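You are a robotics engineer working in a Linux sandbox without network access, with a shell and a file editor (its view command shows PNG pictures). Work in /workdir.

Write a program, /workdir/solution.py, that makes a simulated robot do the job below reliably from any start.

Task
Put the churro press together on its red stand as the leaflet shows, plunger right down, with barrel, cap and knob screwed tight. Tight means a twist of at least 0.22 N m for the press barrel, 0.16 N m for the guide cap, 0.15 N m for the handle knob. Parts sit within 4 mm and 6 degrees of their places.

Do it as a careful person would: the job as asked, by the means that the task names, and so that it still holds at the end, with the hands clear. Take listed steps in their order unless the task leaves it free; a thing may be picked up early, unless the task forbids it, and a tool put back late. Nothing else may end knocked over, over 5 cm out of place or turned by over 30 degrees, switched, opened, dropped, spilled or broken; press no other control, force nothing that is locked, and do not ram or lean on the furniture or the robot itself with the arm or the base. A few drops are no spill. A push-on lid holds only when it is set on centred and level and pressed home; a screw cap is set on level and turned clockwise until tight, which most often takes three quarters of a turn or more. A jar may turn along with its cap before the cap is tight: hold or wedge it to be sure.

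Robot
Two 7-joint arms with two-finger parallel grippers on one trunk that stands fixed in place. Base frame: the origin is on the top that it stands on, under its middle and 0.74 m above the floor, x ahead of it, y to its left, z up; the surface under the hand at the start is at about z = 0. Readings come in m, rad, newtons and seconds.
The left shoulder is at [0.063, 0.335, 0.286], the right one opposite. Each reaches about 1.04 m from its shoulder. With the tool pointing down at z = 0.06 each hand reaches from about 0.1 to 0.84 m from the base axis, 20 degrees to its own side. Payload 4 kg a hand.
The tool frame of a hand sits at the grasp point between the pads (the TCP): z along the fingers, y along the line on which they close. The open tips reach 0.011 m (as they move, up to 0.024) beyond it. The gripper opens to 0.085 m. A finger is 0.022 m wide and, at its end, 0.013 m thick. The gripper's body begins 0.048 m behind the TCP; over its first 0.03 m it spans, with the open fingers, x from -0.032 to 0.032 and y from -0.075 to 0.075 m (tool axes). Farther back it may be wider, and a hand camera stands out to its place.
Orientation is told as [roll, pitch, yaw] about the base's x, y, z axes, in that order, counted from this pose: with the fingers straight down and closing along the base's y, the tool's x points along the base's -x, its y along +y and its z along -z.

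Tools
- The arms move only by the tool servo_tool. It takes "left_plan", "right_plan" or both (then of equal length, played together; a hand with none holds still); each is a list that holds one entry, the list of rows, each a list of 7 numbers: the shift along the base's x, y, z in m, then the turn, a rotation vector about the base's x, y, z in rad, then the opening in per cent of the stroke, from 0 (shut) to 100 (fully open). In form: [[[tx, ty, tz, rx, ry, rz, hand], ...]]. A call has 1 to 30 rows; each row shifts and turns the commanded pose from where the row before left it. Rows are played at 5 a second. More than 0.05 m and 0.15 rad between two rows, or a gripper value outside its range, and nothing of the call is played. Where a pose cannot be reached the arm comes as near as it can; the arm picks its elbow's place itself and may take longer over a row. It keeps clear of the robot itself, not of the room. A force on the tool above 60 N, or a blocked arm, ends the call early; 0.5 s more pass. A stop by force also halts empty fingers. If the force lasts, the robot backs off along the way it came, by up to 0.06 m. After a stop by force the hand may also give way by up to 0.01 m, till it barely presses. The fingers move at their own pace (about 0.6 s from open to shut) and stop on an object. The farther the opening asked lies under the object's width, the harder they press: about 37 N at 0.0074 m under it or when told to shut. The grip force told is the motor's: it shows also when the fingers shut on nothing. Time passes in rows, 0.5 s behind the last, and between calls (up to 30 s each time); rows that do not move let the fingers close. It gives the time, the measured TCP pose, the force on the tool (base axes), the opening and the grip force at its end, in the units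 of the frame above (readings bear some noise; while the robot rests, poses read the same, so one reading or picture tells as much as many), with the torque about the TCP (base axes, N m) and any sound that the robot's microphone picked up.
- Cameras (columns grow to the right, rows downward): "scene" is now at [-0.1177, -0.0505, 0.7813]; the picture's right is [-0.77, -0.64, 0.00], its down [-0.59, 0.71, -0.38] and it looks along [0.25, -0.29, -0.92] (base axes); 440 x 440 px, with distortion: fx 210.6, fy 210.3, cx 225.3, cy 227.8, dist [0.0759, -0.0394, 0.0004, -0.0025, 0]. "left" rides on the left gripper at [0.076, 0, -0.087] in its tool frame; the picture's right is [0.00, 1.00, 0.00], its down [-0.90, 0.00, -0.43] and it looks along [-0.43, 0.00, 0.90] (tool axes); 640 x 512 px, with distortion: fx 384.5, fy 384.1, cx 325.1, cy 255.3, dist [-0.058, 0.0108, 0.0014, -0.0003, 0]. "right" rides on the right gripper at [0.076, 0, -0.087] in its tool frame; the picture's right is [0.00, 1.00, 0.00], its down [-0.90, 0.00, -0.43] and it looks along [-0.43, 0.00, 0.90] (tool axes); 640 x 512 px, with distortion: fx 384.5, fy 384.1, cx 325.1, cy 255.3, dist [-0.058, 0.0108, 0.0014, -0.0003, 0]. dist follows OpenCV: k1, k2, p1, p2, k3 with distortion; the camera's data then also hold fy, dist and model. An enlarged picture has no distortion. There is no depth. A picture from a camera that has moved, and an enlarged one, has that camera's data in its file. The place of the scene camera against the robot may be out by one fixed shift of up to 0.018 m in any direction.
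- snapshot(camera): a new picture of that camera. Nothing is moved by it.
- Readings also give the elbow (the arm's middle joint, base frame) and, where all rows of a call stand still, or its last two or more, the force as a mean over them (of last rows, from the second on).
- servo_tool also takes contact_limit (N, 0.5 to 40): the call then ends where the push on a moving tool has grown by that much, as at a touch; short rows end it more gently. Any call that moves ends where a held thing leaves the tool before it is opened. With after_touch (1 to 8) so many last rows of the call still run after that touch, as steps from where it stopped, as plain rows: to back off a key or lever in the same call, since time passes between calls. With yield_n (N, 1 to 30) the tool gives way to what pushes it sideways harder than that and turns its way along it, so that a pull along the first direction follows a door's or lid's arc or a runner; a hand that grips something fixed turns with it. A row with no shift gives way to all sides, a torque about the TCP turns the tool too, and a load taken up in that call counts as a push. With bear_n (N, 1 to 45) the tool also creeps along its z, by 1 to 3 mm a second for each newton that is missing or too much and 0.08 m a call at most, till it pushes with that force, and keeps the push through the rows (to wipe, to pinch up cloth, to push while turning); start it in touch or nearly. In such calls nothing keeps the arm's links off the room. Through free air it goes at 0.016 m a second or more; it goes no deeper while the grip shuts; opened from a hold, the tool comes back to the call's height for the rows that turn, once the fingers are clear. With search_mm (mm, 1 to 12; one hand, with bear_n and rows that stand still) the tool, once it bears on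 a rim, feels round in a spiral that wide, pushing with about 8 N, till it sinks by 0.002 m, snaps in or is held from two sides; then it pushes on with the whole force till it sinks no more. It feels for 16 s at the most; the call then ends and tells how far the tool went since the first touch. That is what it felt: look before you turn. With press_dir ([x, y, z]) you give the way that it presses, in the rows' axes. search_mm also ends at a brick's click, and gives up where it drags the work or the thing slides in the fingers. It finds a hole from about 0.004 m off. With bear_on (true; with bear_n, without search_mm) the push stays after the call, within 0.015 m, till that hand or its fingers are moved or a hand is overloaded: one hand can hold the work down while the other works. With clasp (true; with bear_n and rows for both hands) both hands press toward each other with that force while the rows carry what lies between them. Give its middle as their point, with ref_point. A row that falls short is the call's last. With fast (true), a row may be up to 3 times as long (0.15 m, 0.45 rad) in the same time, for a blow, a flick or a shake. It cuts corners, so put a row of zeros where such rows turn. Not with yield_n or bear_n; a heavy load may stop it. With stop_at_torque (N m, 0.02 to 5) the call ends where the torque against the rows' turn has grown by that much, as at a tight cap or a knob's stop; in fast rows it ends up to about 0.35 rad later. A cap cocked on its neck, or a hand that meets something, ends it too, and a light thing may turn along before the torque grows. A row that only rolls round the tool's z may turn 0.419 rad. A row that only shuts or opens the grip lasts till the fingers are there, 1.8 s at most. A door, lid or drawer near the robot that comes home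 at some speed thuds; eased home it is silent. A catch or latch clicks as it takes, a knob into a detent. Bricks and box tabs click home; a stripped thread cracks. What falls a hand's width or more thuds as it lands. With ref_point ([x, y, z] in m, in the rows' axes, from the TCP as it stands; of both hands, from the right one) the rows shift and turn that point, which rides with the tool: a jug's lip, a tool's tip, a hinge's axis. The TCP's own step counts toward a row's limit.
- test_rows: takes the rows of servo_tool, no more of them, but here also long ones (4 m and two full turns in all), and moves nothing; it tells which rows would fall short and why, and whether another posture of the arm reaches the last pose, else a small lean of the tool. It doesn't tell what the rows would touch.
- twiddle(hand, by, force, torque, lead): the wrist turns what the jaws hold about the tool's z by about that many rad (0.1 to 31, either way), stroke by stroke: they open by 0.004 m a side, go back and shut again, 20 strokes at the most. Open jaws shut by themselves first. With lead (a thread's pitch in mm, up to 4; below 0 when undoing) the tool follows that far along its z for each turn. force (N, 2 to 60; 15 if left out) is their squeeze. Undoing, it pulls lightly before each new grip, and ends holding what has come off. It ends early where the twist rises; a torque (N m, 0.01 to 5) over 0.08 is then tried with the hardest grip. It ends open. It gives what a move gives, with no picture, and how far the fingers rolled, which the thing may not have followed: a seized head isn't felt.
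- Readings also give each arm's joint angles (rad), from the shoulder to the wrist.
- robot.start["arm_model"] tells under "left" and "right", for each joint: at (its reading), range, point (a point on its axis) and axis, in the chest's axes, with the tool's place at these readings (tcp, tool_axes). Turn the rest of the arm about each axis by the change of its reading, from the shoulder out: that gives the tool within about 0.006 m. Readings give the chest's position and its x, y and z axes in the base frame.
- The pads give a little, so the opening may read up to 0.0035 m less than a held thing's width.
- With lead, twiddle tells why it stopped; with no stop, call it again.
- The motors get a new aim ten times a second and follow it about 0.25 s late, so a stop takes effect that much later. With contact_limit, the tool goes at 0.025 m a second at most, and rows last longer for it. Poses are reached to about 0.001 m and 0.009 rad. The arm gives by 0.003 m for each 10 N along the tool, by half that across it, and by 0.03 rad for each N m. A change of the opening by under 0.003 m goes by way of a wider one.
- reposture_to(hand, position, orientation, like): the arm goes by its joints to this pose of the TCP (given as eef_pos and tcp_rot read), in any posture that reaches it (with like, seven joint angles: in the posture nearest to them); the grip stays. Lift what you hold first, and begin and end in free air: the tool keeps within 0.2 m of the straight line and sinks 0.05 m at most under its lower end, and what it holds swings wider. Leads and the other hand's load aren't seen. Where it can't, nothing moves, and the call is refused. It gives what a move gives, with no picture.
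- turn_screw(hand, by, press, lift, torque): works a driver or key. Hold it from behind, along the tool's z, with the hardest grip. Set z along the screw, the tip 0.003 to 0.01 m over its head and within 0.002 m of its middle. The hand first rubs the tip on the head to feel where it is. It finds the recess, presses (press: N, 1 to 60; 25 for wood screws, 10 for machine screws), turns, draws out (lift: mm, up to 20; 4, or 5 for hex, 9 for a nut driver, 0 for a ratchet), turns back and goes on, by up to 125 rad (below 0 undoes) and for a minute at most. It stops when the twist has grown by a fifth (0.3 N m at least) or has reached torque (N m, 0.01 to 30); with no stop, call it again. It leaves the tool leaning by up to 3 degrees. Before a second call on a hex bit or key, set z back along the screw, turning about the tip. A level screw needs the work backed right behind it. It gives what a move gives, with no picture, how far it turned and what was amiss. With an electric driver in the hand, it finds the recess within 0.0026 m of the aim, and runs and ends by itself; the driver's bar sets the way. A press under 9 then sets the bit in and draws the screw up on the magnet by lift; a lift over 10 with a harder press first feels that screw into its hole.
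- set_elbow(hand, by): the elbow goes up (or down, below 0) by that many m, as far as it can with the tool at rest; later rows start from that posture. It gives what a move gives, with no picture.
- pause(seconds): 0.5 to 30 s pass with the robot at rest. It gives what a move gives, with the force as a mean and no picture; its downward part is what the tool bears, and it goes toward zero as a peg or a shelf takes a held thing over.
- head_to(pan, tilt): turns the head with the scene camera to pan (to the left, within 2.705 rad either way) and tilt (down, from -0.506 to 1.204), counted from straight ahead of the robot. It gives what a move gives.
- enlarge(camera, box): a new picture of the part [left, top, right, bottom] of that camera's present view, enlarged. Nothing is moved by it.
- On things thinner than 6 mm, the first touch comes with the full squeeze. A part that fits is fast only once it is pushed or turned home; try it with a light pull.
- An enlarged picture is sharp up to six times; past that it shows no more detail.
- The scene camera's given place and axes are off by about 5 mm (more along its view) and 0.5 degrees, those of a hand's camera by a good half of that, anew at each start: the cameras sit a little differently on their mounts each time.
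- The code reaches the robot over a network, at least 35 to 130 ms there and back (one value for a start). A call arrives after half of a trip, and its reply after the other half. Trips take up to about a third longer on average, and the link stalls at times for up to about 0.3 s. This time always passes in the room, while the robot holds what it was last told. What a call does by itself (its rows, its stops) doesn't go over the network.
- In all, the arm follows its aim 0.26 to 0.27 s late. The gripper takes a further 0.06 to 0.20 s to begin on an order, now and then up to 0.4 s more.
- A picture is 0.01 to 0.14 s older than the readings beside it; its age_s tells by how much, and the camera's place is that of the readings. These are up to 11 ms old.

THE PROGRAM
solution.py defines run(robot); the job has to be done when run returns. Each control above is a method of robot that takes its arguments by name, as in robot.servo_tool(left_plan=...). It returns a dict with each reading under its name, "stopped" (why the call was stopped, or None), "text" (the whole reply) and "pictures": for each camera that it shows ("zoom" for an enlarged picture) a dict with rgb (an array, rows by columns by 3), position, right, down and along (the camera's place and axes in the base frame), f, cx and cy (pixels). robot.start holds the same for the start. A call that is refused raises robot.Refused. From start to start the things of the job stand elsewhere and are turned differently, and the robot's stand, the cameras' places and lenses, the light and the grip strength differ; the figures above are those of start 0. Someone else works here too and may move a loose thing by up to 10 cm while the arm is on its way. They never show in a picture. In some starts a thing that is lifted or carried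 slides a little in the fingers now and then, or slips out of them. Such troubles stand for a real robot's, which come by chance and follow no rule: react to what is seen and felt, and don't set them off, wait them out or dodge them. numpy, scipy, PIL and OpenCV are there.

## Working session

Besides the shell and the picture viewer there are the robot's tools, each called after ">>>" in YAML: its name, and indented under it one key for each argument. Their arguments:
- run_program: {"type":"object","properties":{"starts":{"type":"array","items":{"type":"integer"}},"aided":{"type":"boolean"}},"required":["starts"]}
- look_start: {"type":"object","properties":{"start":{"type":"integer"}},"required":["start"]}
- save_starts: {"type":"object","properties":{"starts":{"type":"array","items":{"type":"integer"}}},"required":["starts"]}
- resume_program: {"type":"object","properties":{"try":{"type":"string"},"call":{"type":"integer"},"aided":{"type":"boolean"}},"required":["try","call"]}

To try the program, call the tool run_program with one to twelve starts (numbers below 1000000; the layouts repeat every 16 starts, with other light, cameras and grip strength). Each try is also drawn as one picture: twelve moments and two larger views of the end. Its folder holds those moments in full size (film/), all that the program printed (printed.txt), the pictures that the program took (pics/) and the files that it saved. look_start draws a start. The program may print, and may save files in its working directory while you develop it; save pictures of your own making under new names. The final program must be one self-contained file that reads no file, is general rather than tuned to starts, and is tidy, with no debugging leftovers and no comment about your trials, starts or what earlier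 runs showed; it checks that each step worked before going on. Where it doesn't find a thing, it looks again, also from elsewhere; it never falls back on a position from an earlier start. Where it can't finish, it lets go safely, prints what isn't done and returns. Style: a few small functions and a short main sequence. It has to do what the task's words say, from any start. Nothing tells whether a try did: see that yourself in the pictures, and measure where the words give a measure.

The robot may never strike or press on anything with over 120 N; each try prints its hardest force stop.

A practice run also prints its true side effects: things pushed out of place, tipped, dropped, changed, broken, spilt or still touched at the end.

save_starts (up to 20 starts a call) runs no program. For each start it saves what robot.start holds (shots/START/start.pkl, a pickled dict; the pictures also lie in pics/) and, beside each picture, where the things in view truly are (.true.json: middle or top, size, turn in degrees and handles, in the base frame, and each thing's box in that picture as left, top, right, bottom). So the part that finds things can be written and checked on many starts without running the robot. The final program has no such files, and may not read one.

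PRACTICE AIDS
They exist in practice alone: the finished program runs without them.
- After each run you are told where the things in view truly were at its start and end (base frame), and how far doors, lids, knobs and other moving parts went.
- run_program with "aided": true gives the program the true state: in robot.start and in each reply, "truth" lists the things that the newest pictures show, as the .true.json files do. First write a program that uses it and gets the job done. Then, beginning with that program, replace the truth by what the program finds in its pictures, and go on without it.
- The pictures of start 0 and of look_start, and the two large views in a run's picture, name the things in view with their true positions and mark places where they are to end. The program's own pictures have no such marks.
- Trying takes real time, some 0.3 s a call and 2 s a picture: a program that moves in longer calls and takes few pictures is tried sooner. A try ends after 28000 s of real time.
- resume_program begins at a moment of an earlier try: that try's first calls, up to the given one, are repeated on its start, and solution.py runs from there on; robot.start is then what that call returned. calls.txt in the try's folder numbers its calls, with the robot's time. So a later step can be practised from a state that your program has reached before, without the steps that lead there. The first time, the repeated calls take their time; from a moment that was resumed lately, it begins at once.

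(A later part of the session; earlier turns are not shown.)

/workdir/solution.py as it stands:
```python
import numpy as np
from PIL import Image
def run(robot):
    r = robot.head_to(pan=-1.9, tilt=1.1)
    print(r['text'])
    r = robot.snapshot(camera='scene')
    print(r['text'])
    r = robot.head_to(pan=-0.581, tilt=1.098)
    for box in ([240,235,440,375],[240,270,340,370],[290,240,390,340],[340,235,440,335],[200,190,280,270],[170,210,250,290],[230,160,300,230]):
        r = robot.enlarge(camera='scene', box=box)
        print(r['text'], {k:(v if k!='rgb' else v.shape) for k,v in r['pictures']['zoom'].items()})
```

>>> run_program:
  starts: [2]
  aided: true

```text
start 2: the program ran to its end; ended at 5 s after 10 calls; force stops 0; side effects: none; picture: runs/003_start2/film.png
truly, at the start (base frame, m): star nozzle middle [0.248, -0.553, 0.025], turned -5.0 degrees; plunger middle [0.17, -0.119, 0.083], turned -136.0 degrees; cross handle middle [0.339, -0.274, 0.01], turned -59.0 degrees; guide cap middle [0.295, -0.128, 0.015], turned 80.0 degrees; handle knob middle [0.055, -0.149, 0.015], turned 161.0 degrees; nozzle rest middle [0.298, -0.44, 0.017], turned 90.0 degrees; hopper middle [0.293, -0.74, 0.048], turned 90.0 degrees; lime mould middle [0.288, 0.067, 0.053], turned 90.0 degrees; mamey mould middle [0.288, 0.119, 0.053], turned 90.0 degrees; pineapple mould middle [0.208, 0.067, 0.053], turned 90.0 degrees; pineapple mould middle [0.288, 0.171, 0.053], turned 90.0 degrees; hibiscus mould middle [0.208, 0.119, 0.053], turned 90.0 degrees
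truly, at the end (base frame, m): star nozzle middle [0.248, -0.553, 0.025], turned -5.0 degrees; plunger middle [0.17, -0.119, 0.083], turned -136.0 degrees; cross handle middle [0.339, -0.274, 0.01], turned -59.0 degrees; press barrel middle [0.166, -0.493, 0.058], turned 116.0 degrees; guide cap middle [0.295, -0.128, 0.015], turned 80.0 degrees; handle knob middle [0.055, -0.149, 0.015], turned 161.0 degrees; nozzle rest middle [0.298, -0.44, 0.017], turned 90.0 degrees; hopper middle [0.293, -0.74, 0.048], turned 90.0 degrees; lime mould middle [0.288, 0.067, 0.053], turned 90.0 degrees; mamey mould middle [0.288, 0.119, 0.053], turned 90.0 degrees; pineapple mould middle [0.208, 0.067, 0.053], turned 90.0 degrees; pineapple mould middle [0.288, 0.171, 0.053], turned 90.0 degrees; hibiscus mould middle [0.208, 0.119, 0.053], turned 90.0 degrees
_force: [0.3, 0.0, 0.2]
right_ft_torque: [-0.02, 0.02, 0.0]
right_width: 0.0853
right_gripper_force: 0.1
right_joint angles: [-0.005, 0.389, 0.653, 1.445, -0.237, 1.386, -2.477]
right_elbow: [0.2239, -0.3393, 0.6779]
chest position: [0.0, -0.0001, 0.2857]
chest axes: [[1.0, 0.0, 0.0], [0.0, 1.0, 0.0], [0.0, 0.0, 1.0]]
head pan, tilt: [-1.901, 1.098]
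taken
2.27 times; it has an f, cx and cy of its own {'position': array([-0.0989, -0.04  ,  0.7869]), 'right': array([-0.5479, -0.8366,  0.    ]), 'down': array([-0.7447,  0.4877, -0.4556]), 'along': array([ 0.3811, -0.2496, -0.8902]), 'f': 531.6, 'cx': -33.1, 'cy': 49.0, 'age_s': 0.112, 'rgb': (440, 440, 3)}
4.46 times; it has an f, cx and cy of its own {'position': array([-0.0989, -0.04  ,  0.7869]), 'right': array([-0.5478, -0.8366,  0.    ]), 'down': array([-0.7447,  0.4877, -0.4556]), 'along': array([ 0.3811, -0.2496, -0.8902]), 'f': 1047.2, 'cx': -65.1, 'cy': -183.8, 'age_s': 0.102, 'rgb': (440, 440, 3)}
4.47 times; it has an f, cx and cy of its own {'position': array([-0.0989, -0.04  ,  0.7869]), 'right': array([-0.5478, -0.8366,  0.    ]), 'down': array([-0.7447,  0.4877, -0.4556]), 'along': array([ 0.3811, -0.2496, -0.8902]), 'f': 1048.9, 'cx': -282.6, 'cy': -53.4, 'age_s': 0.115, 'rgb': (440, 440, 3)}
4.49 times; it has an f, cx and cy of its own {'position': array([-0.0989, -0.04  ,  0.7869]), 'right': array([-0.5478, -0.8366,  0.    ]), 'down': array([-0.7447,  0.4877, -0.4556]), 'along': array([ 0.3811, -0.2496, -0.8902]), 'f': 1054.2, 'cx': -501.1, 'cy': -31.1, 'age_s': 0.105, 'rgb': (440, 440, 3)}
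5.50 times; it has an f, cx and cy of its own {'position': array([-0.0989, -0.04  ,  0.7869]), 'right': array([-0.5478, -0.8366,  0.    ]), 'down': array([-0.7447,  0.4877, -0.4556]), 'along': array([ 0.3812, -0.2496, -0.8902]), 'f': 1291.7, 'cx': 139.3, 'cy': 207.7, 'age_s': 0.085, 'rgb': (440, 440, 3)}
5.51 times; it has an f, cx and cy of its own {'position': array([-0.0989, -0.04  ,  0.7869]), 'right': array([-0.5478, -0.8366,  0.    ]), 'down': array([-0.7447,  0.4877, -0.4556]), 'along': array([ 0.3811, -0.2496, -0.8902]), 'f': 1294.3, 'cx': 303.4, 'cy': 98.3, 'age_s': 0.098, 'rgb': (440, 440, 3)}
6.31 times; it has an f, cx and cy of its own {'position': array([-0.0989, -0.04  ,  0.7869]), 'right': array([-0.5478, -0.8366,  0.    ]), 'down': array([-0.7447,  0.4877, -0.4556]), 'along': array([ 0.3812, -0.2496, -0.8902]), 'f': 1480.5, 'cx': -29.4, 'cy': 425.9, 'age_s': 0.088, 'rgb': (440, 440, 3)}
```

```bash
cd /workdir; ls runs/003_start2 runs/003_start2/pics runs/003_start2/film; cat runs/003_start2/calls.txt; head -40 runs/003_start2/printed.txt; cat > /tmp/mont.py <<'EOF'
import sys
from PIL import Image
def mont(files,out,cols=3,scale=1.0):
    ims=[Image.open(f).convert('RGB') for f in files]
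    ims=[i.resize((int(i.width*scale),int(i.height*scale)),Image.LANCZOS) for i in ims]
    w=max(i.width for i in ims);h=max(i.height for i in ims)
    rows=(len(ims)+cols-1)//cols
    M=Image.new('RGB',(w*cols,h*rows))
    for k,i in enumerate(ims): M.paste(i,(w*(k%cols),h*(k//cols)))
    M.save(out)
if __name__=='__main__':
    mont(sys.argv[4:],sys.argv[1],int(sys.argv[2]),float(sys.argv[3]))
EOF
mkdir -p /workdir/dev; cp /tmp/mont.py /workdir/dev/; python3 /tmp/mont.py /tmp/m.png 3 1.3 runs/003_start2/pics/*zoom*.png
```

```text
runs/003_start2:
calls.txt
film
film.png
pics
printed.txt
solution.py

runs/003_start2/film:
00_0s.png
01_0s.png
02_0s.png
03_2s.png
04_2s.png
05_2s.png
06_2s.png
07_2s.png
08_2s.png
09_5s.png
10_5s.png
11_5s.png

runs/003_start2/pics:
000_left.json
000_left.png
000_right.json
000_right.png
000_scene.json
000_scene.png
002_scene.json
002_scene.png
004_zoom.json
004_zoom.png
005_zoom.json
005_zoom.png
006_zoom.json
006_zoom.png
007_zoom.json
007_zoom.png
008_zoom.json
008_zoom.png
009_zoom.json
009_zoom.png
010_zoom.json
010_zoom.png
1 2.0 s head_to
2 2.0 s snapshot
3 4.0 s head_to
4 4.1 s enlarge
5 4.2 s enlarge
6 4.3 s enlarge
7 4.3 s enlarge
8 4.4 s enlarge
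9 4.5 s enlarge
10 4.6 s enlarge
time_s: 2.0
left_eef_pos: [0.4578, -0.0425, 0.388]
left_tcp_rot: [0.0, 0.0, 0.0]
left_ft_force: [0.0, 0.1, -0.5]
left_ft_torque: [-0.01, 0.0, 0.0]
left_width: 0.0851
left_gripper_force: 0.0
left_joint angles: [0.771, 0.599, 0.054, 0.768, -0.031, 1.777, 2.409]
left_elbow: [0.2322, 0.1678, 0.6314]
right_eef_pos: [0.4702, -0.5231, 0.3051]
right_tcp_rot: [0.0, 0.0, 0.0]
right_ft_force: [0.3, 0.0, 0.2]
right_ft_torque: [-0.02, 0.02, 0.0]
right_width: 0.0853
right_gripper_force: 0.1
right_joint angles: [-0.005, 0.389, 0.653, 1.445, -0.237, 1.386, -2.477]
right_elbow: [0.2239, -0.3393, 0.6779]
chest position: [0.0, -0.0001, 0.2857]
chest axes: [[1.0, 0.0, 0.0], [0.0, 1.0, 0.0], [0.0, 0.0, 1.0]]
head pan, tilt: [-1.901, 1.098]
taken
2.27 times; it has an f, cx and cy of its own {'position': array([-0.0989, -0.04  ,  0.7869]), 'right': array([-0.5479, -0.8366,  0.    ]), 'down': array([-0.7447,  0.4877, -0.4556]), 'along': array([ 0.3811, -0.2496, -0.8902]), 'f': 531.6, 'cx': -33.1, 'cy': 49.0, 'age_s': 0.112, 'rgb': (440, 440, 3)}
4.46 times; it has an f, cx and cy of its own {'position': array([-0.0989, -0.04  ,  0.7869]), 'right': array([-0.5478, -0.8366,  0.    ]), 'down': array([-0.7447,  0.4877, -0.4556]), 'along': array([ 0.3811, -0.2496, -0.8902]), 'f': 1047.2, 'cx': -65.1, 'cy': -183.8, 'age_s': 0.102, 'rgb': (440, 440, 3)}
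4.47 times; it has an f, cx and cy of its own {'position': array([-0.0989, -0.04  ,  0.7869]), 'right': array([-0.5478, -0.8366,  0.    ]), 'down': array([-0.7447,  0.4877, -0.4556]), 'along': array([ 0.3811, -0.2496, -0.8902]), 'f': 1048.9, 'cx': -282.6, 'cy': -53.4, 'age_s': 0.115, 'rgb': (440, 440, 3)}
4.49 times; it has an f, cx and cy of its own {'position': array([-0.0989, -0.04  ,  0.7869]), 'right': array([-0.5478, -0.8366,  0.    ]), 'down': array([-0.7447,  0.4877, -0.4556]), 'along': array([ 0.3811, -0.2496, -0.8902]), 'f': 1054.2, 'cx': -501.1, 'cy': -31.1, 'age_s': 0.105, 'rgb': (440, 440, 3)}
5.50 times; it has an f, cx and cy of its own {'position': array([-0.0989, -0.04  ,  0.7869]), 'right': array([-0.5478, -0.8366,  0.    ]), 'down': array([-0.7447,  0.4877, -0.4556]), 'along': array([ 0.3812, -0.2496, -0.8902]), 'f': 1291.7, 'cx': 139.3, 'cy': 207.7, 'age_s': 0.085, 'rgb': (440, 440, 3)}
5.51 times; it has an f, cx and cy of its own {'position': array([-0.0989, -0.04  ,  0.7869]), 'right': array([-0.5478, -0.8366,  0.    ]), 'down': array([-0.7447,  0.4877, -0.4556]), 'along': array([ 0.3811, -0.2496, -0.8902]), 'f': 1294.3, 'cx': 303.4, 'cy': 98.3, 'age_s': 0.098, 'rgb': (440, 440, 3)}
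6.31 times; it has an f, cx and cy of its own {'position': array([-0.0989, -0.04  ,  0.7869]), 'right': array([-0.5478, -0.8366,  0.    ]), 'down': array([-0.7447,  0.4877, -0.4556]), 'along': array([ 0.3812, -0.2496, -0.8902]), 'f': 1480.5, 'cx': -29.4, 'cy': 425.9, 'age_s': 0.088, 'rgb': (440, 440, 3)}
```

View /tmp/m.png

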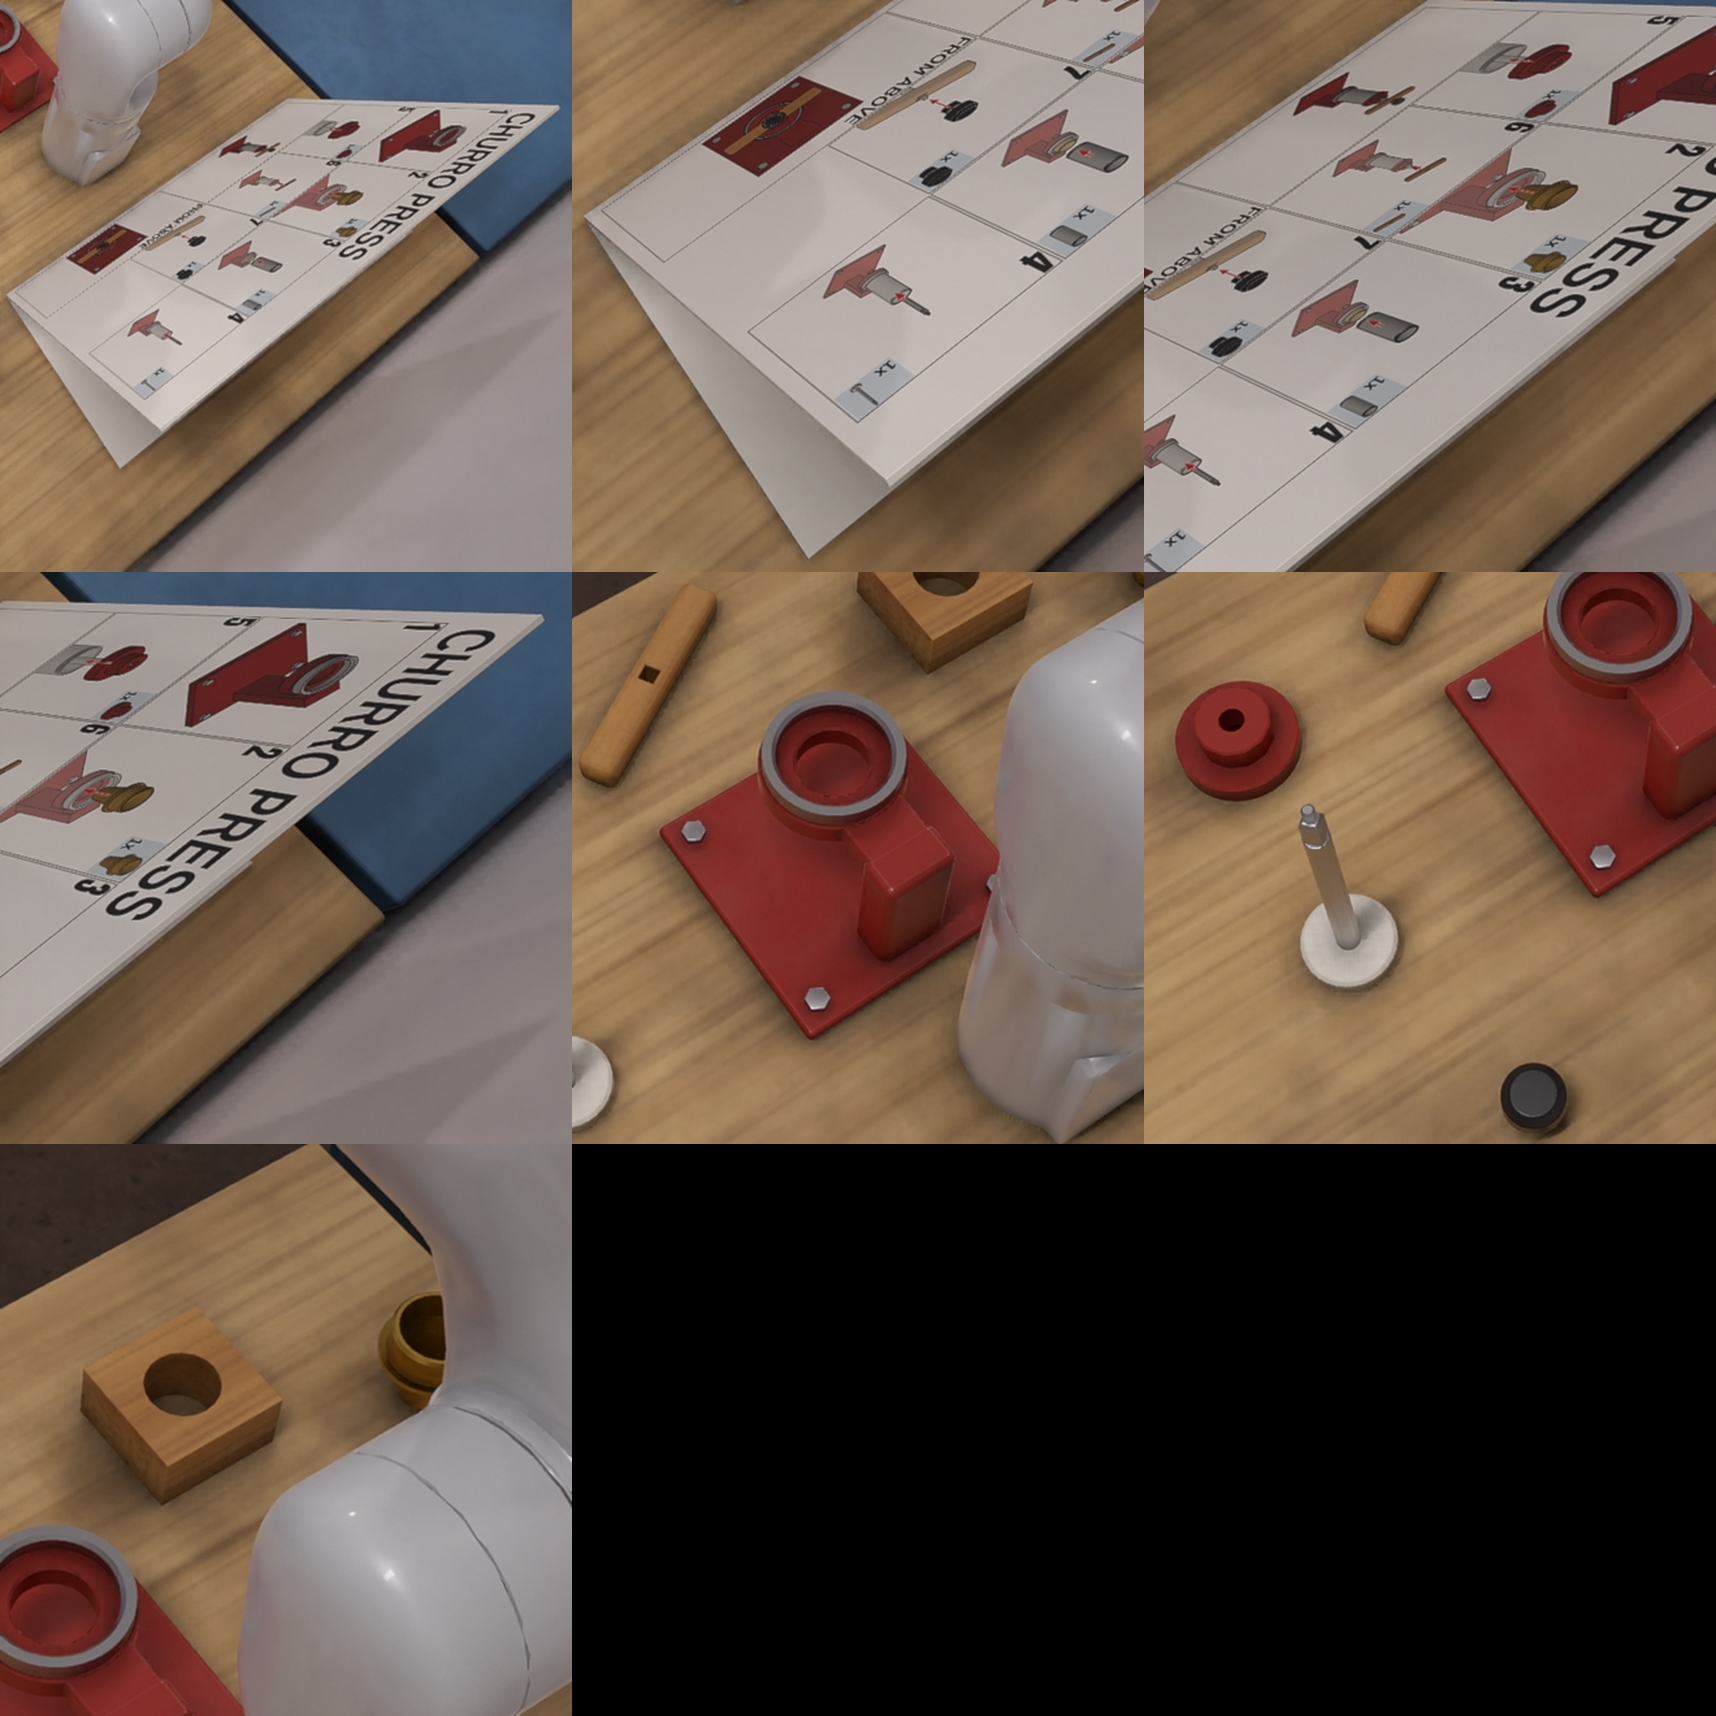

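View /workdir/runs/003_start2/film.png

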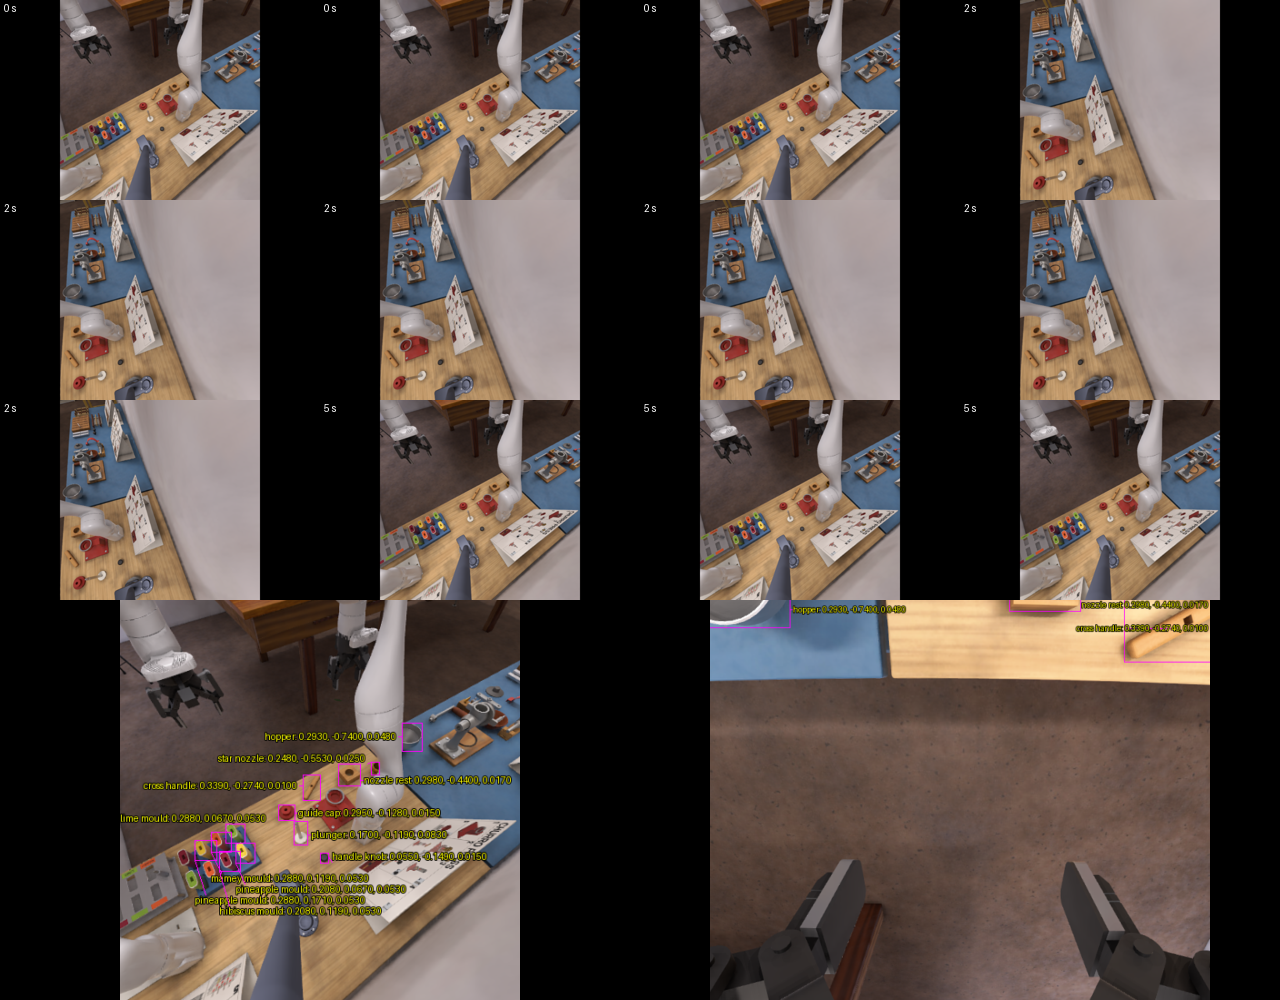

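```bash
cd /workdir; cat > dev/lib0.py <<'EOF'
import numpy as np, pickle
from scipy.spatial.transform import Rotation as Rot
R0 = np.diag([-1.0, 1.0, -1.0])
def toolR(rpy): return Rot.from_euler('xyz', rpy).as_matrix() @ R0
def rpy(R): return Rot.from_matrix(R @ R0.T).as_euler('xyz')
class Bot:
    def __init__(s, robot):
        s.r = robot; s.last = robot.start; s.grip = {'left':100.,'right':100.}; s.n=0; s.log=[]
    def call(s, name, **k):
        r = getattr(s.r, name)(**k); s.n+=1
        if 'left_eef_pos' in r: s.last = r
        s.log.append((name,k,{a:b for a,b in r.items()}))
        return r
    def pose(s, h): return np.array(s.last[h+'_eef_pos']), toolR(s.last[h+'_tcp_rot'])
    def rows(s, h, p=None, R=None, grip=None, step=0.045, astep=0.14):
        p0,Ra = s.pose(h)
        p = p0 if p is None else np.array(p,float); R = Ra if R is None else R
        if grip is not None: s.grip[h]=grip
        d = p-p0; w = Rot.from_matrix(R@Ra.T).as_rotvec()
        n = int(max(1,np.ceil(np.linalg.norm(d)/step),np.ceil(np.linalg.norm(w)/astep)))
        return [[*(d/n).tolist(),*(w/n).tolist(),s.grip[h]]]*n
    def play(s,h,rows,**k):
        for i in range(0,len(rows),30):
            r = s.call('servo_tool', **{h+'_plan':[rows[i:i+30]]}, **k)
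            if r['stopped']: print('STOP',r['stopped']); break
        return r
    def move(s,h,p=None,R=None,grip=None,step=0.045,astep=0.14,**k):
        r = s.play(h,s.rows(h,p,R,grip,step,astep),**k); s.show(h); return r
    def show(s,h):
        l=s.last
        print(s.n,h,'t',l['time_s'],l[h+'_eef_pos'],l[h+'_tcp_rot'],'F',l[h+'_ft_force'],'T',l[h+'_ft_torque'],'w',l[h+'_width'],'g',l[h+'_gripper_force'],'q',l[h+'_joint angles'])
    def save(s): pickle.dump(s.log,open('log.pkl','wb'))
def look_R(along, right):
    """tool rotation so that the hand camera looks along `along` with picture right `right`"""
    a=np.array(along,float);a/=np.linalg.norm(a); r=np.array(right,float); r-=a*(a@r); r/=np.linalg.norm(r); d=np.cross(a,r)
    Ct=np.array([[0,1,0],[-0.9021,0,-0.4316],[-0.4316,0,0.9021]]).T
    return np.array([r,d,a]).T@Ct.T
CAM=np.array([0.076,0,-0.087])
EOF
cat > /tmp/body.py <<'EOF'
def run(robot):
    b=Bot(robot); h='right'
    b.move(h,[0.15,-0.66,0.36])
    print(b.last['text'], b.last.get('pictures',{}).keys())
    R=look_R([-0.85,0.05,-0.5],[0,-1,0])
    print(rpy(R))
    c=np.array([0.2,-0.6,0.35]); p=c-R@CAM
    r=b.call('reposture_to',hand=h,position=p.tolist(),orientation=rpy(R).tolist()); print(r['text'])
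    r=b.call('snapshot',camera=h); print(r['text'], {k:v for k,v in r['pictures'][h].items() if k!='rgb'})
    for box in ([80,80,320,272],[320,80,560,272],[80,240,320,432],[320,240,560,432]):
        b.call('enlarge',camera=h,box=box)
    b.save()
EOF
cat dev/lib0.py /tmp/body.py > solution.py
```

```text
(no output)
```

>>> run_program:
  starts: [3]
  aided: true

```text
start 3: the program ran to its end; ended at 10 s after 7 calls; force stops 0; side effects: none; picture: runs/004_start3/film.png
truly, at the start (base frame, m): star nozzle middle [0.221, -0.768, 0.025], turned -19.0 degrees; plunger middle [0.023, -0.462, 0.083], turned 166.0 degrees; cross handle middle [0.283, -0.436, 0.01], turned -61.0 degrees; press barrel middle [0.016, -0.642, 0.058], turned 72.0 degrees; guide cap middle [0.156, -0.329, 0.015], turned -11.0 degrees; handle knob middle [0.187, -0.436, 0.015], turned -46.0 degrees; pineapple mould middle [0.238, -0.079, 0.053], turned 90.0 degrees; mamey mould middle [0.238, -0.131, 0.053], turned 90.0 degrees; hibiscus mould middle [0.238, -0.027, 0.053], turned 90.0 degrees; lime mould middle [0.238, -0.183, 0.053], turned 90.0 degrees; mould holder middle [0.198, -0.105, 0.016], turned 90.0 degrees; mamey mould middle [0.158, -0.079, 0.053], turned 90.0 degrees; hibiscus mould middle [0.158, -0.131, 0.053], turned 90.0 degrees; lime mould middle [0.158, -0.027, 0.053], turned 90.0 degrees; pineapple mould middle [0.158, -0.183, 0.053], turned 90.0 degrees; leaflet middle [-0.168, -0.565, 0.133], turned 95.0 degrees
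truly, at the end (base frame, m): star nozzle middle [0.221, -0.768, 0.025], turned -19.0 degrees; plunger middle [0.023, -0.462, 0.083], turned 166.0 degrees; cross handle middle [0.283, -0.436, 0.01], turned -61.0 degrees; press barrel middle [0.016, -0.642, 0.058], turned 72.0 degrees; guide cap middle [0.156, -0.329, 0.015], turned -11.0 degrees; pineapple mould middle [0.238, -0.079, 0.053], turned 90.0 degrees; mamey mould middle [0.238, -0.131, 0.053], turned 90.0 degrees; hibiscus mould middle [0.238, -0.027, 0.053], turned 90.0 degrees; lime mould middle [0.238, -0.183, 0.053], turned 90.0 degrees; leaflet middle [-0.168, -0.565, 0.133], turned 95.0 degrees; mould holder middle [0.198, -0.105, 0.016], turned 90.0 degrees; mamey mould middle [0.158, -0.079, 0.053], turned 90.0 degrees; hibiscus mould middle [0.158, -0.131, 0.053], turned 90.0 degrees; lime mould middle [0.158, -0.027, 0.053], turned 90.0 degrees; pineapple mould middle [0.158, -0.183, 0.053], turned 90.0 degrees
1 right t 1.2 [0.1503, -0.6606, 0.3596] [0.0, 0.004, 0.0] F [0.0, -0.2, -0.3] T [0.04, 0.04, -0.01] w 0.0854 g 0.1 q [-1.333, 0.073, -0.031, 1.613, 0.005, 1.456, -1.84]
time_s: 1.2
left_eef_pos: [0.4508, -0.0901, 0.2787]
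left_tcp_rot: [0.0, 0.0, 0.0]
left_ft_force: [-0.1, 1.1, 0.2]
left_ft_torque: [-0.05, 0.02, 0.0]
left_width: 0.0853
left_gripper_force: 0.0
left_joint angles: [0.881, 0.667, 0.136, 0.997, -0.086, 1.484, 2.375]
left_elbow: [0.2316, 0.1328, 0.6161]
right_eef_pos: [0.1503, -0.6606, 0.3596]
right_tcp_rot: [0.0, 0.004, 0.0]
right_ft_force: [0.0, -0.2, -0.3]
right_ft_torque: [0.04, 0.04, -0.01]
right_width: 0.0854
right_gripper_force: 0.1
right_joint angles: [-1.333, 0.073, -0.031, 1.613, 0.005, 1.456, -1.84]
right_elbow: [0.0638, -0.3608, 0.7058]
right joints allow a turn about the tool's z of: [1.222, -4.887]
chest position: [0.0, -0.0001, 0.2858]
chest axes: [[1.0, 0.0, 0.0], [0.0, 1.0, 0.0], [0.0, 0.0, 1.0]]
head pan, tilt: [-1.127, 0.949] dict_keys([])
[-0.03096808 -0.59316011  3.11523312]
time_s: 9.6
left_eef_pos: [0.4508, -0.0902, 0.2787]
left_tcp_rot: [0.0, 0.0, 0.0]
left_ft_force: [0.8, 0.2, -0.1]
left_ft_torque: [-0.01, -0.03, -0.02]
left_width: 0.0853
left_gripper_force: 0.0
left_joint angles: [0.881, 0.667, 0.136, 0.995, -0.084, 1.484, 2.375]
left_elbow: [0.2316, 0.1328, 0.6161]
right_eef_pos: [0.0884, -0.5938, 0.3203]
right_tcp_rot: [-0.03, -0.595, 3.112]
right_ft_force: [-0.2, -0.1, -0.1]
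right_ft_torque: [-0.01, 0.0, -0.03]
right_width: 0.0854
right_gripper_force: 0.1
right_joint angles: [-1.031, 0.134, -0.094, 1.85, 0.449, 1.578, 0.803]
right_elbow: [0.0816, -0.3809, 0.7018]
chest position: [0.0, -0.0001, 0.2858]
chest axes: [[1.0, 0.0, 0.0], [0.0, 1.0, 0.0], [0.0, 0.0, 1.0]]
head pan, tilt: [-1.127, 0.949]
taken {'position': array([ 0.1995, -0.6   ,  0.3482]), 'right': array([-0.0457, -0.9987, -0.0241]), 'down': array([-0.5071,  0.0025,  0.8619]), 'along': array([-0.8607,  0.0516, -0.5065]), 'f': 384.5, 'cx': 325.1, 'cy': 255.3, 'fy': 384.1, 'dist': array([-0.058 ,  0.0108,  0.0014, -0.0003,  0.    ]), 'model': 'radial', 'age_s': 0.049}
```

```bash
cd /workdir; ls runs/004_start3/pics; python3 -c "
from PIL import Image
import glob
fs=sorted(glob.glob('runs/004_start3/pics/00[3-7]*.png'))
for i,f in enumerate(fs): Image.open(f).rotate(180).save(f'/tmp/r{i}.png')
"; python3 /tmp/mont.py /tmp/m.png 3 1.0 /tmp/r4.png /tmp/r3.png /tmp/r0.png /tmp/r2.png /tmp/r1.png
```

```text
000_left.json
000_left.png
000_right.json
000_right.png
000_scene.json
000_scene.png
004_right.json
004_right.png
005_zoom.json
005_zoom.png
006_zoom.json
006_zoom.png
007_zoom.json
007_zoom.png
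008_zoom.json
008_zoom.pngTraceback (most recent call last):
  File "/tmp/mont.py", line 12, in <module>
    mont(sys.argv[4:],sys.argv[1],int(sys.argv[2]),float(sys.argv[3]))
    ~~~~^^^^^^^^^^^^^^^^^^^^^^^^^^^^^^^^^^^^^^^^^^^^^^^^^^^^^^^^^^^^^^
  File "/tmp/mont.py", line 4, in mont
    ims=[Image.open(f).convert('RGB') for f in files]
         ~~~~~~~~~~^^^
    fp = builtins.open(filename, "rb")
FileNotFoundError: [Errno 2] No such file or directory: '/tmp/r4.png'
```

View /tmp/m.png

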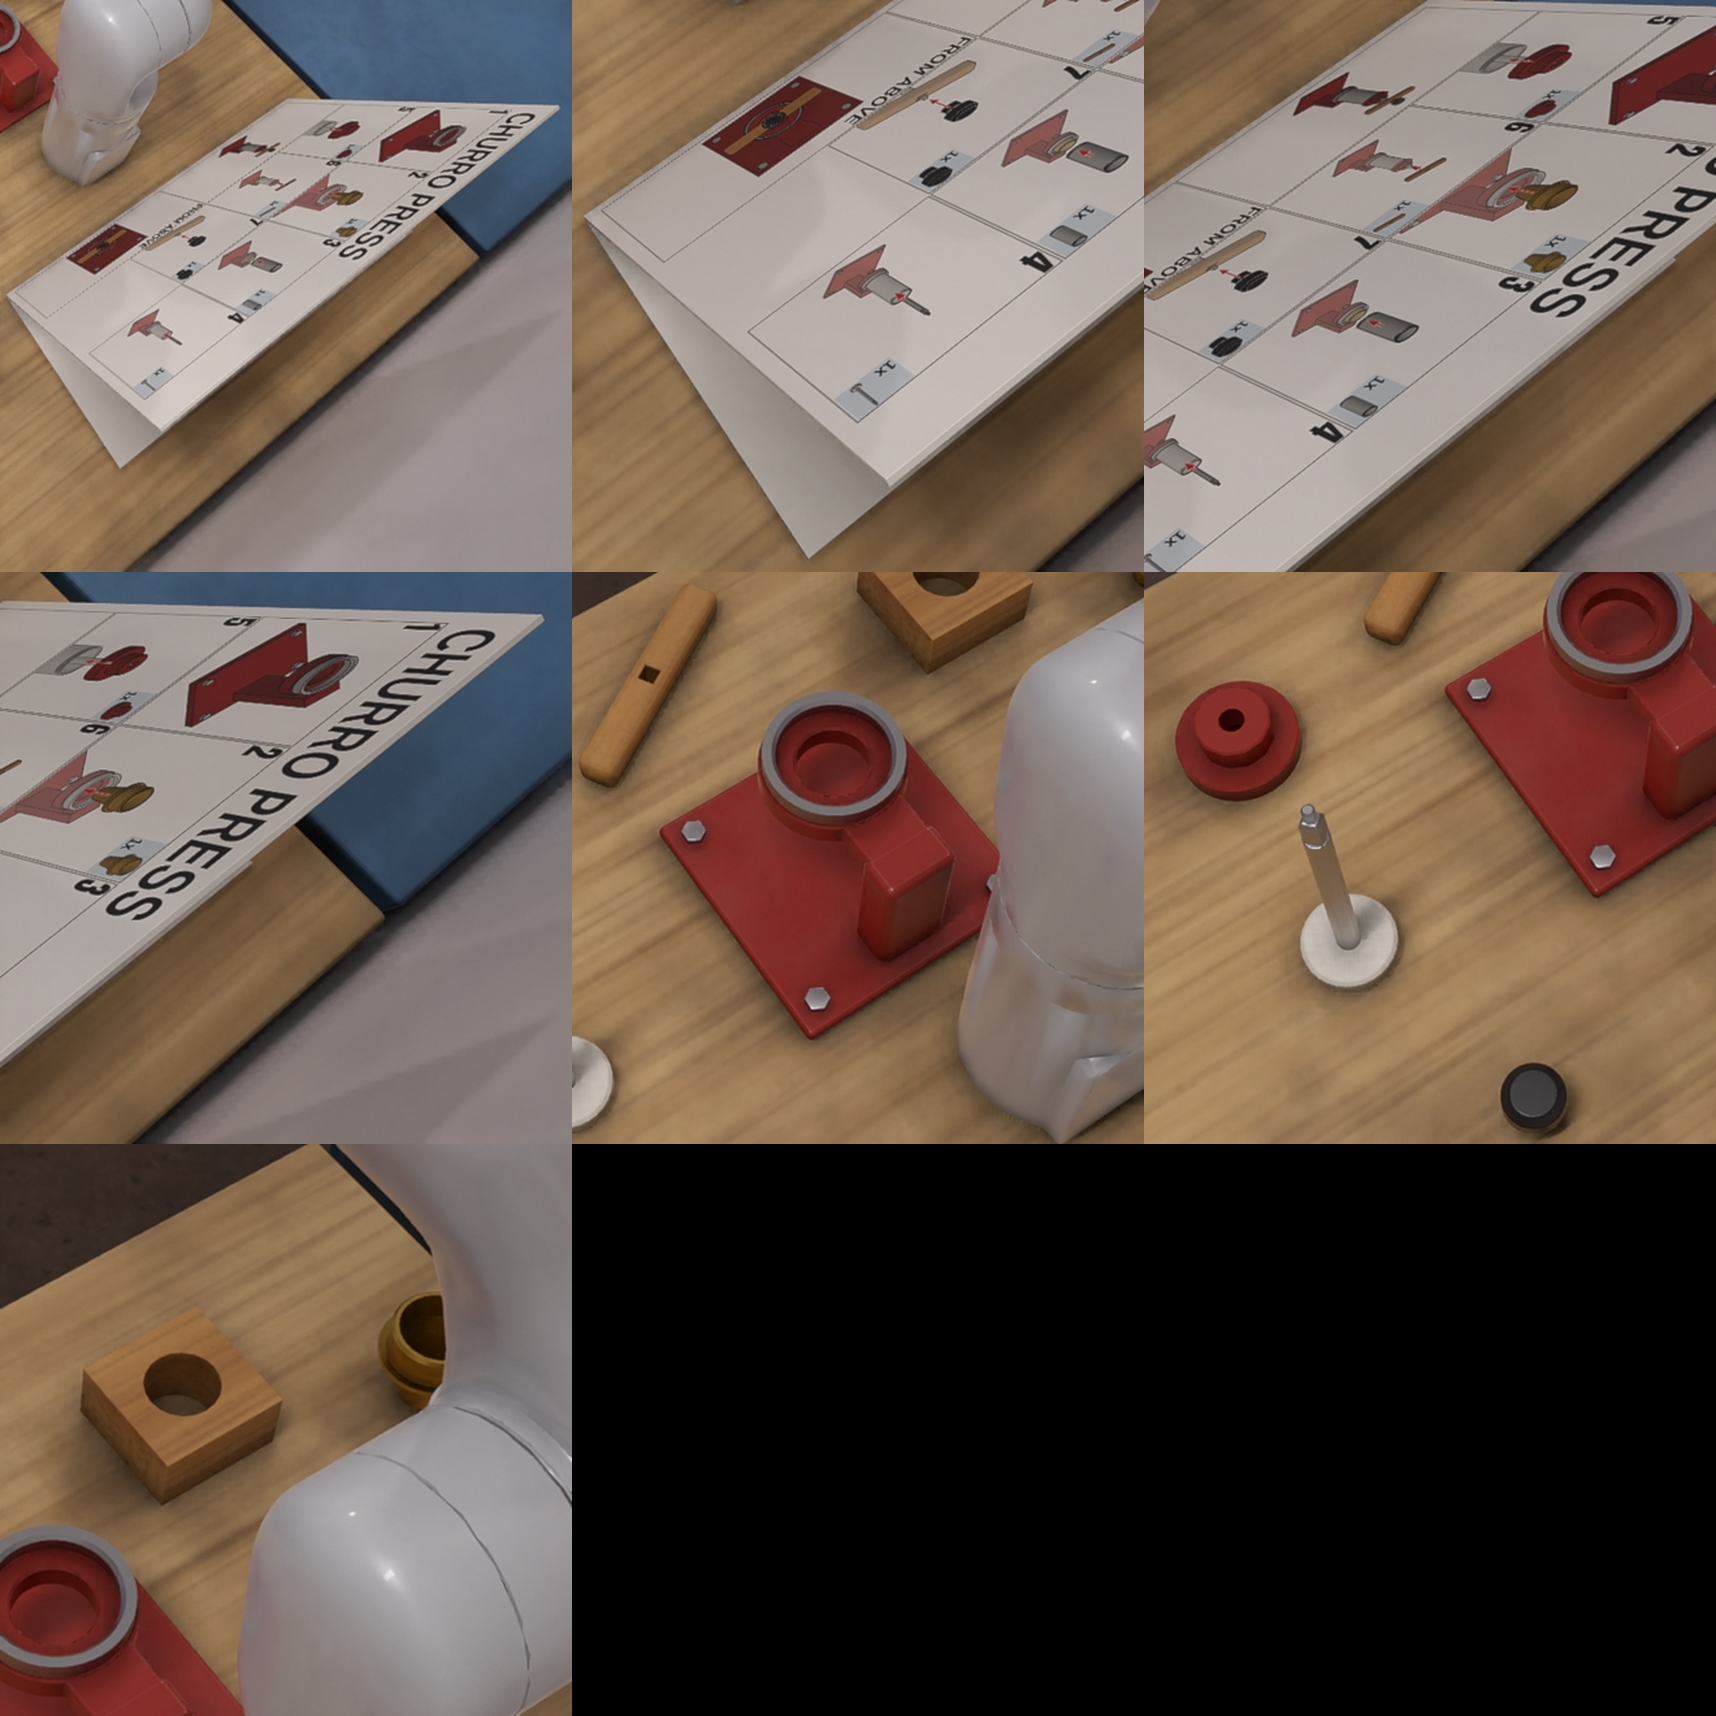

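```bash
cd /workdir; python3 -c "
from PIL import Image
import glob
fs=sorted(glob.glob('runs/004_start3/pics/00[4-8]*.png'))
for i,f in enumerate(fs): Image.open(f).rotate(180).save(f'/tmp/r{i}.png')
"; python3 /tmp/mont.py /tmp/m.png 3 0.9 /tmp/r4.png /tmp/r3.png /tmp/r0.png /tmp/r2.png /tmp/r1.png
```

```text
(no output)
```

View /tmp/m.png

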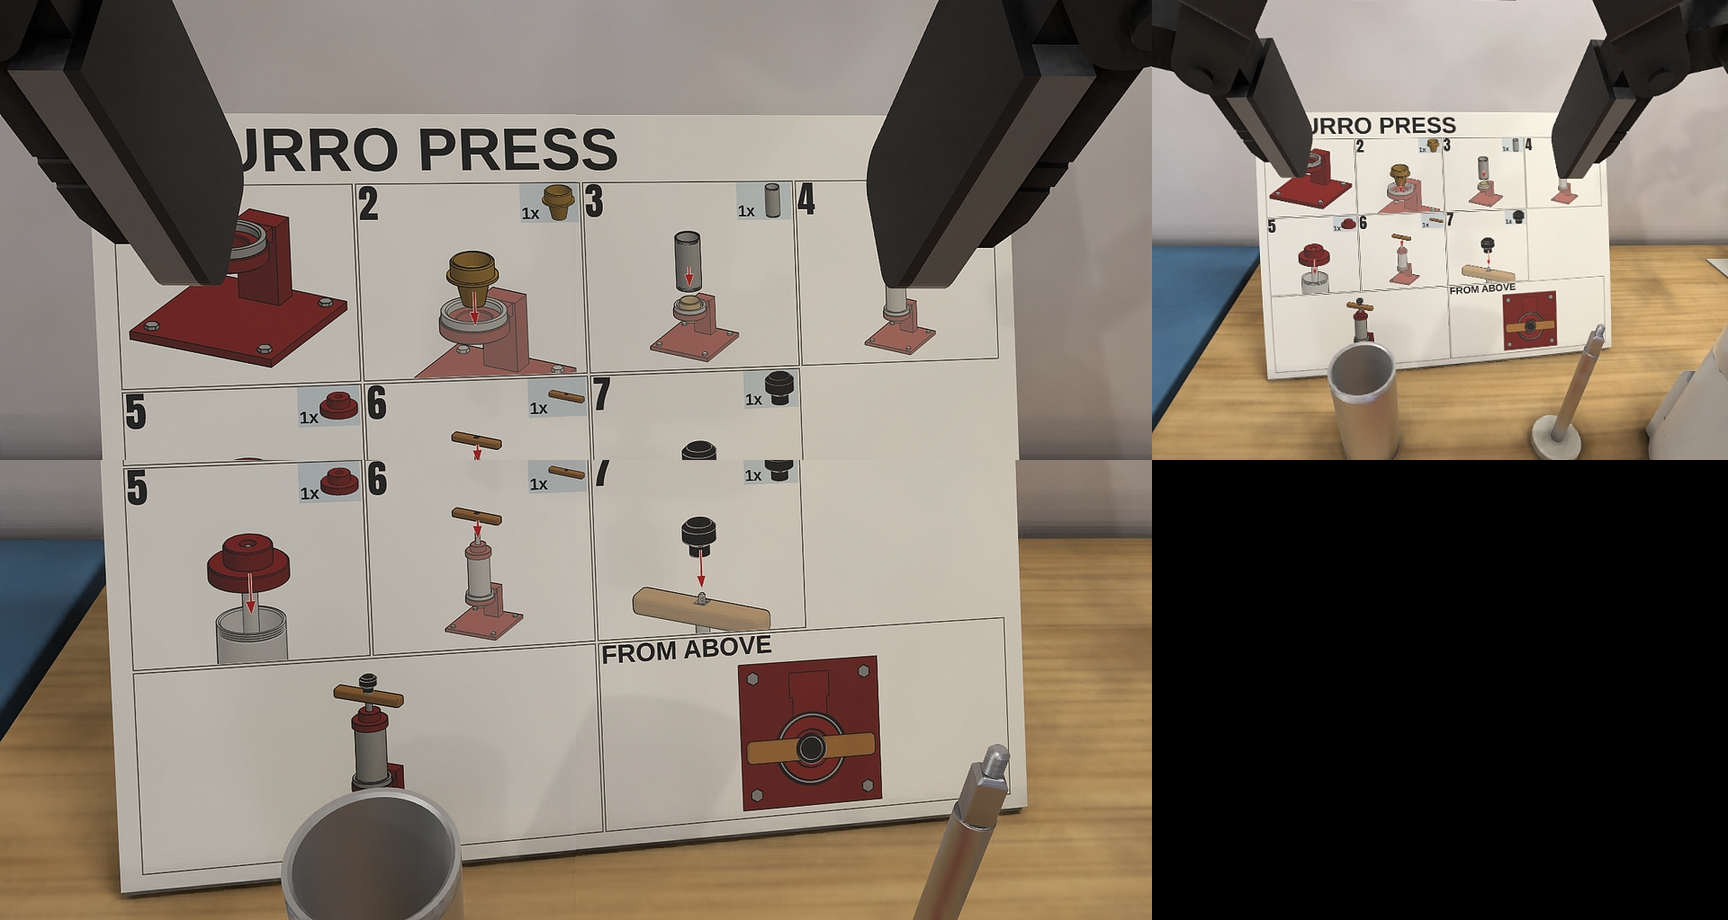

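```bash
cd /workdir; cat > dev/kin.py <<'EOF'
import numpy as np
from scipy.spatial.transform import Rotation as Rot
def axrot(a,t):
    K=np.array([[0,-a[2],a[1]],[a[2],0,-a[0]],[-a[1],a[0],0]])
    return np.eye(3)+np.sin(t)*K+(1-np.cos(t))*K@K
class Kin:
    def __init__(s,start,h):
        m=start['arm_model'][h]; s.at=np.array(m['at']); s.rng=np.array(m['range'])
        C=np.array(start['chest axes']).T; c=np.array(start['chest position'])
        s.pt=np.array(m['point'])@C.T+c; s.ax=np.array(m['axis'])@C.T; s.ax/=np.linalg.norm(s.ax,axis=1)[:,None]
        s.tcp=C@np.array(m['tcp'])+c; s.R=C@np.array(m['tool_axes']).T
    def fk(s,q):
        R=np.eye(3);t=np.zeros(3);P=[];A=[]
        for i in range(7):
            P.append(R@s.pt[i]+t);A.append(R@s.ax[i])
            Ri=axrot(s.ax[i],q[i]-s.at[i]); t=t+R@(s.pt[i]-Ri@s.pt[i]); R=R@Ri
        return R@s.tcp+t,R@s.R,np.array(P),np.array(A)
EOF
python3 -c "
import sys; sys.path.insert(0,'dev')
from kin import *
from lib0 import *
np.set_printoptions(precision=4,suppress=True,linewidth=150)
for s in (0,3,7):
  d=pickle.load(open(f'shots/{s}/start.pkl','rb'))
  for h in ('left','right'):
    k=Kin(d,h); p,R,P,A=k.fk(np.zeros(7)); print(s,h,p,R.round(3).tolist()); 
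    if s==0: print(np.c_[P,A])
d=pickle.load(open(f'shots/3/start.pkl','rb'));k=Kin(d,'right')
p,R,P,A=k.fk([-1.031, 0.134, -0.094, 1.85, 0.449, 1.578, 0.803]); print(p,rpy(R),P[3])
"; ls runs/004_start3
```

```text
0 left [0.0599 0.3289 1.3305] [[-1.0, -0.0, -0.0], [0.0, -1.0, -0.0], [-0.0, -0.0, 1.0]]
[[ 0.0599  0.3302  0.1575  0.      0.     -1.    ]
 [ 0.0599  0.3356  0.2858 -0.      1.      0.    ]
 [ 0.0599  0.342   0.4963  0.0001  0.      1.    ]
 [ 0.0598  0.3355  0.7066  0.      1.     -0.    ]
 [ 0.0599  0.3293  0.9151  0.     -0.      1.    ]
 [ 0.0598  0.329   1.021   0.0001  1.      0.    ]
 [ 0.0599  0.3288  1.1885 -0.     -0.      1.    ]]
0 right [ 0.0599 -0.3284  1.3304] [[-1.0, 0.0, 0.0], [-0.0, -1.0, 0.0], [0.0, 0.0, 1.0]]
[[ 0.0599 -0.3298  0.1575  0.      0.      1.    ]
 [ 0.0599 -0.3352  0.2858  0.0001  1.      0.    ]
 [ 0.0599 -0.3415  0.4962 -0.      0.     -1.    ]
 [ 0.0599 -0.3352  0.7066  0.      1.      0.    ]
 [ 0.0599 -0.3288  0.915  -0.0001  0.     -1.    ]
 [ 0.0599 -0.3286  1.0209  0.      1.      0.    ]
 [ 0.0599 -0.3284  1.1884 -0.0001 -0.     -1.    ]]
3 left [0.0602 0.3285 1.3305] [[-1.0, -0.0, -0.0], [0.0, -1.0, -0.0], [-0.0, -0.0, 1.0]]
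3 right [ 0.0601 -0.3288  1.3305] [[-1.0, 0.0, 0.0], [-0.0, -1.0, 0.0], [0.0, 0.0, 1.0]]
7 left [0.0599 0.3285 1.3305] [[-1.0, -0.0, 0.0], [0.0, -1.0, -0.0], [0.0, -0.0, 1.0]]
7 right [ 0.0597 -0.3287  1.3305] [[-1.0, -0.0, 0.0], [0.0, -1.0, 0.0], [0.0, 0.0, 1.0]]
[ 0.0879 -0.5937  0.3206] [-0.0295 -0.5952  3.1123] [ 0.084  -0.3806  0.7029]
calls.txt
film
film.png
log.pkl
pics
printed.txt
solution.py
```

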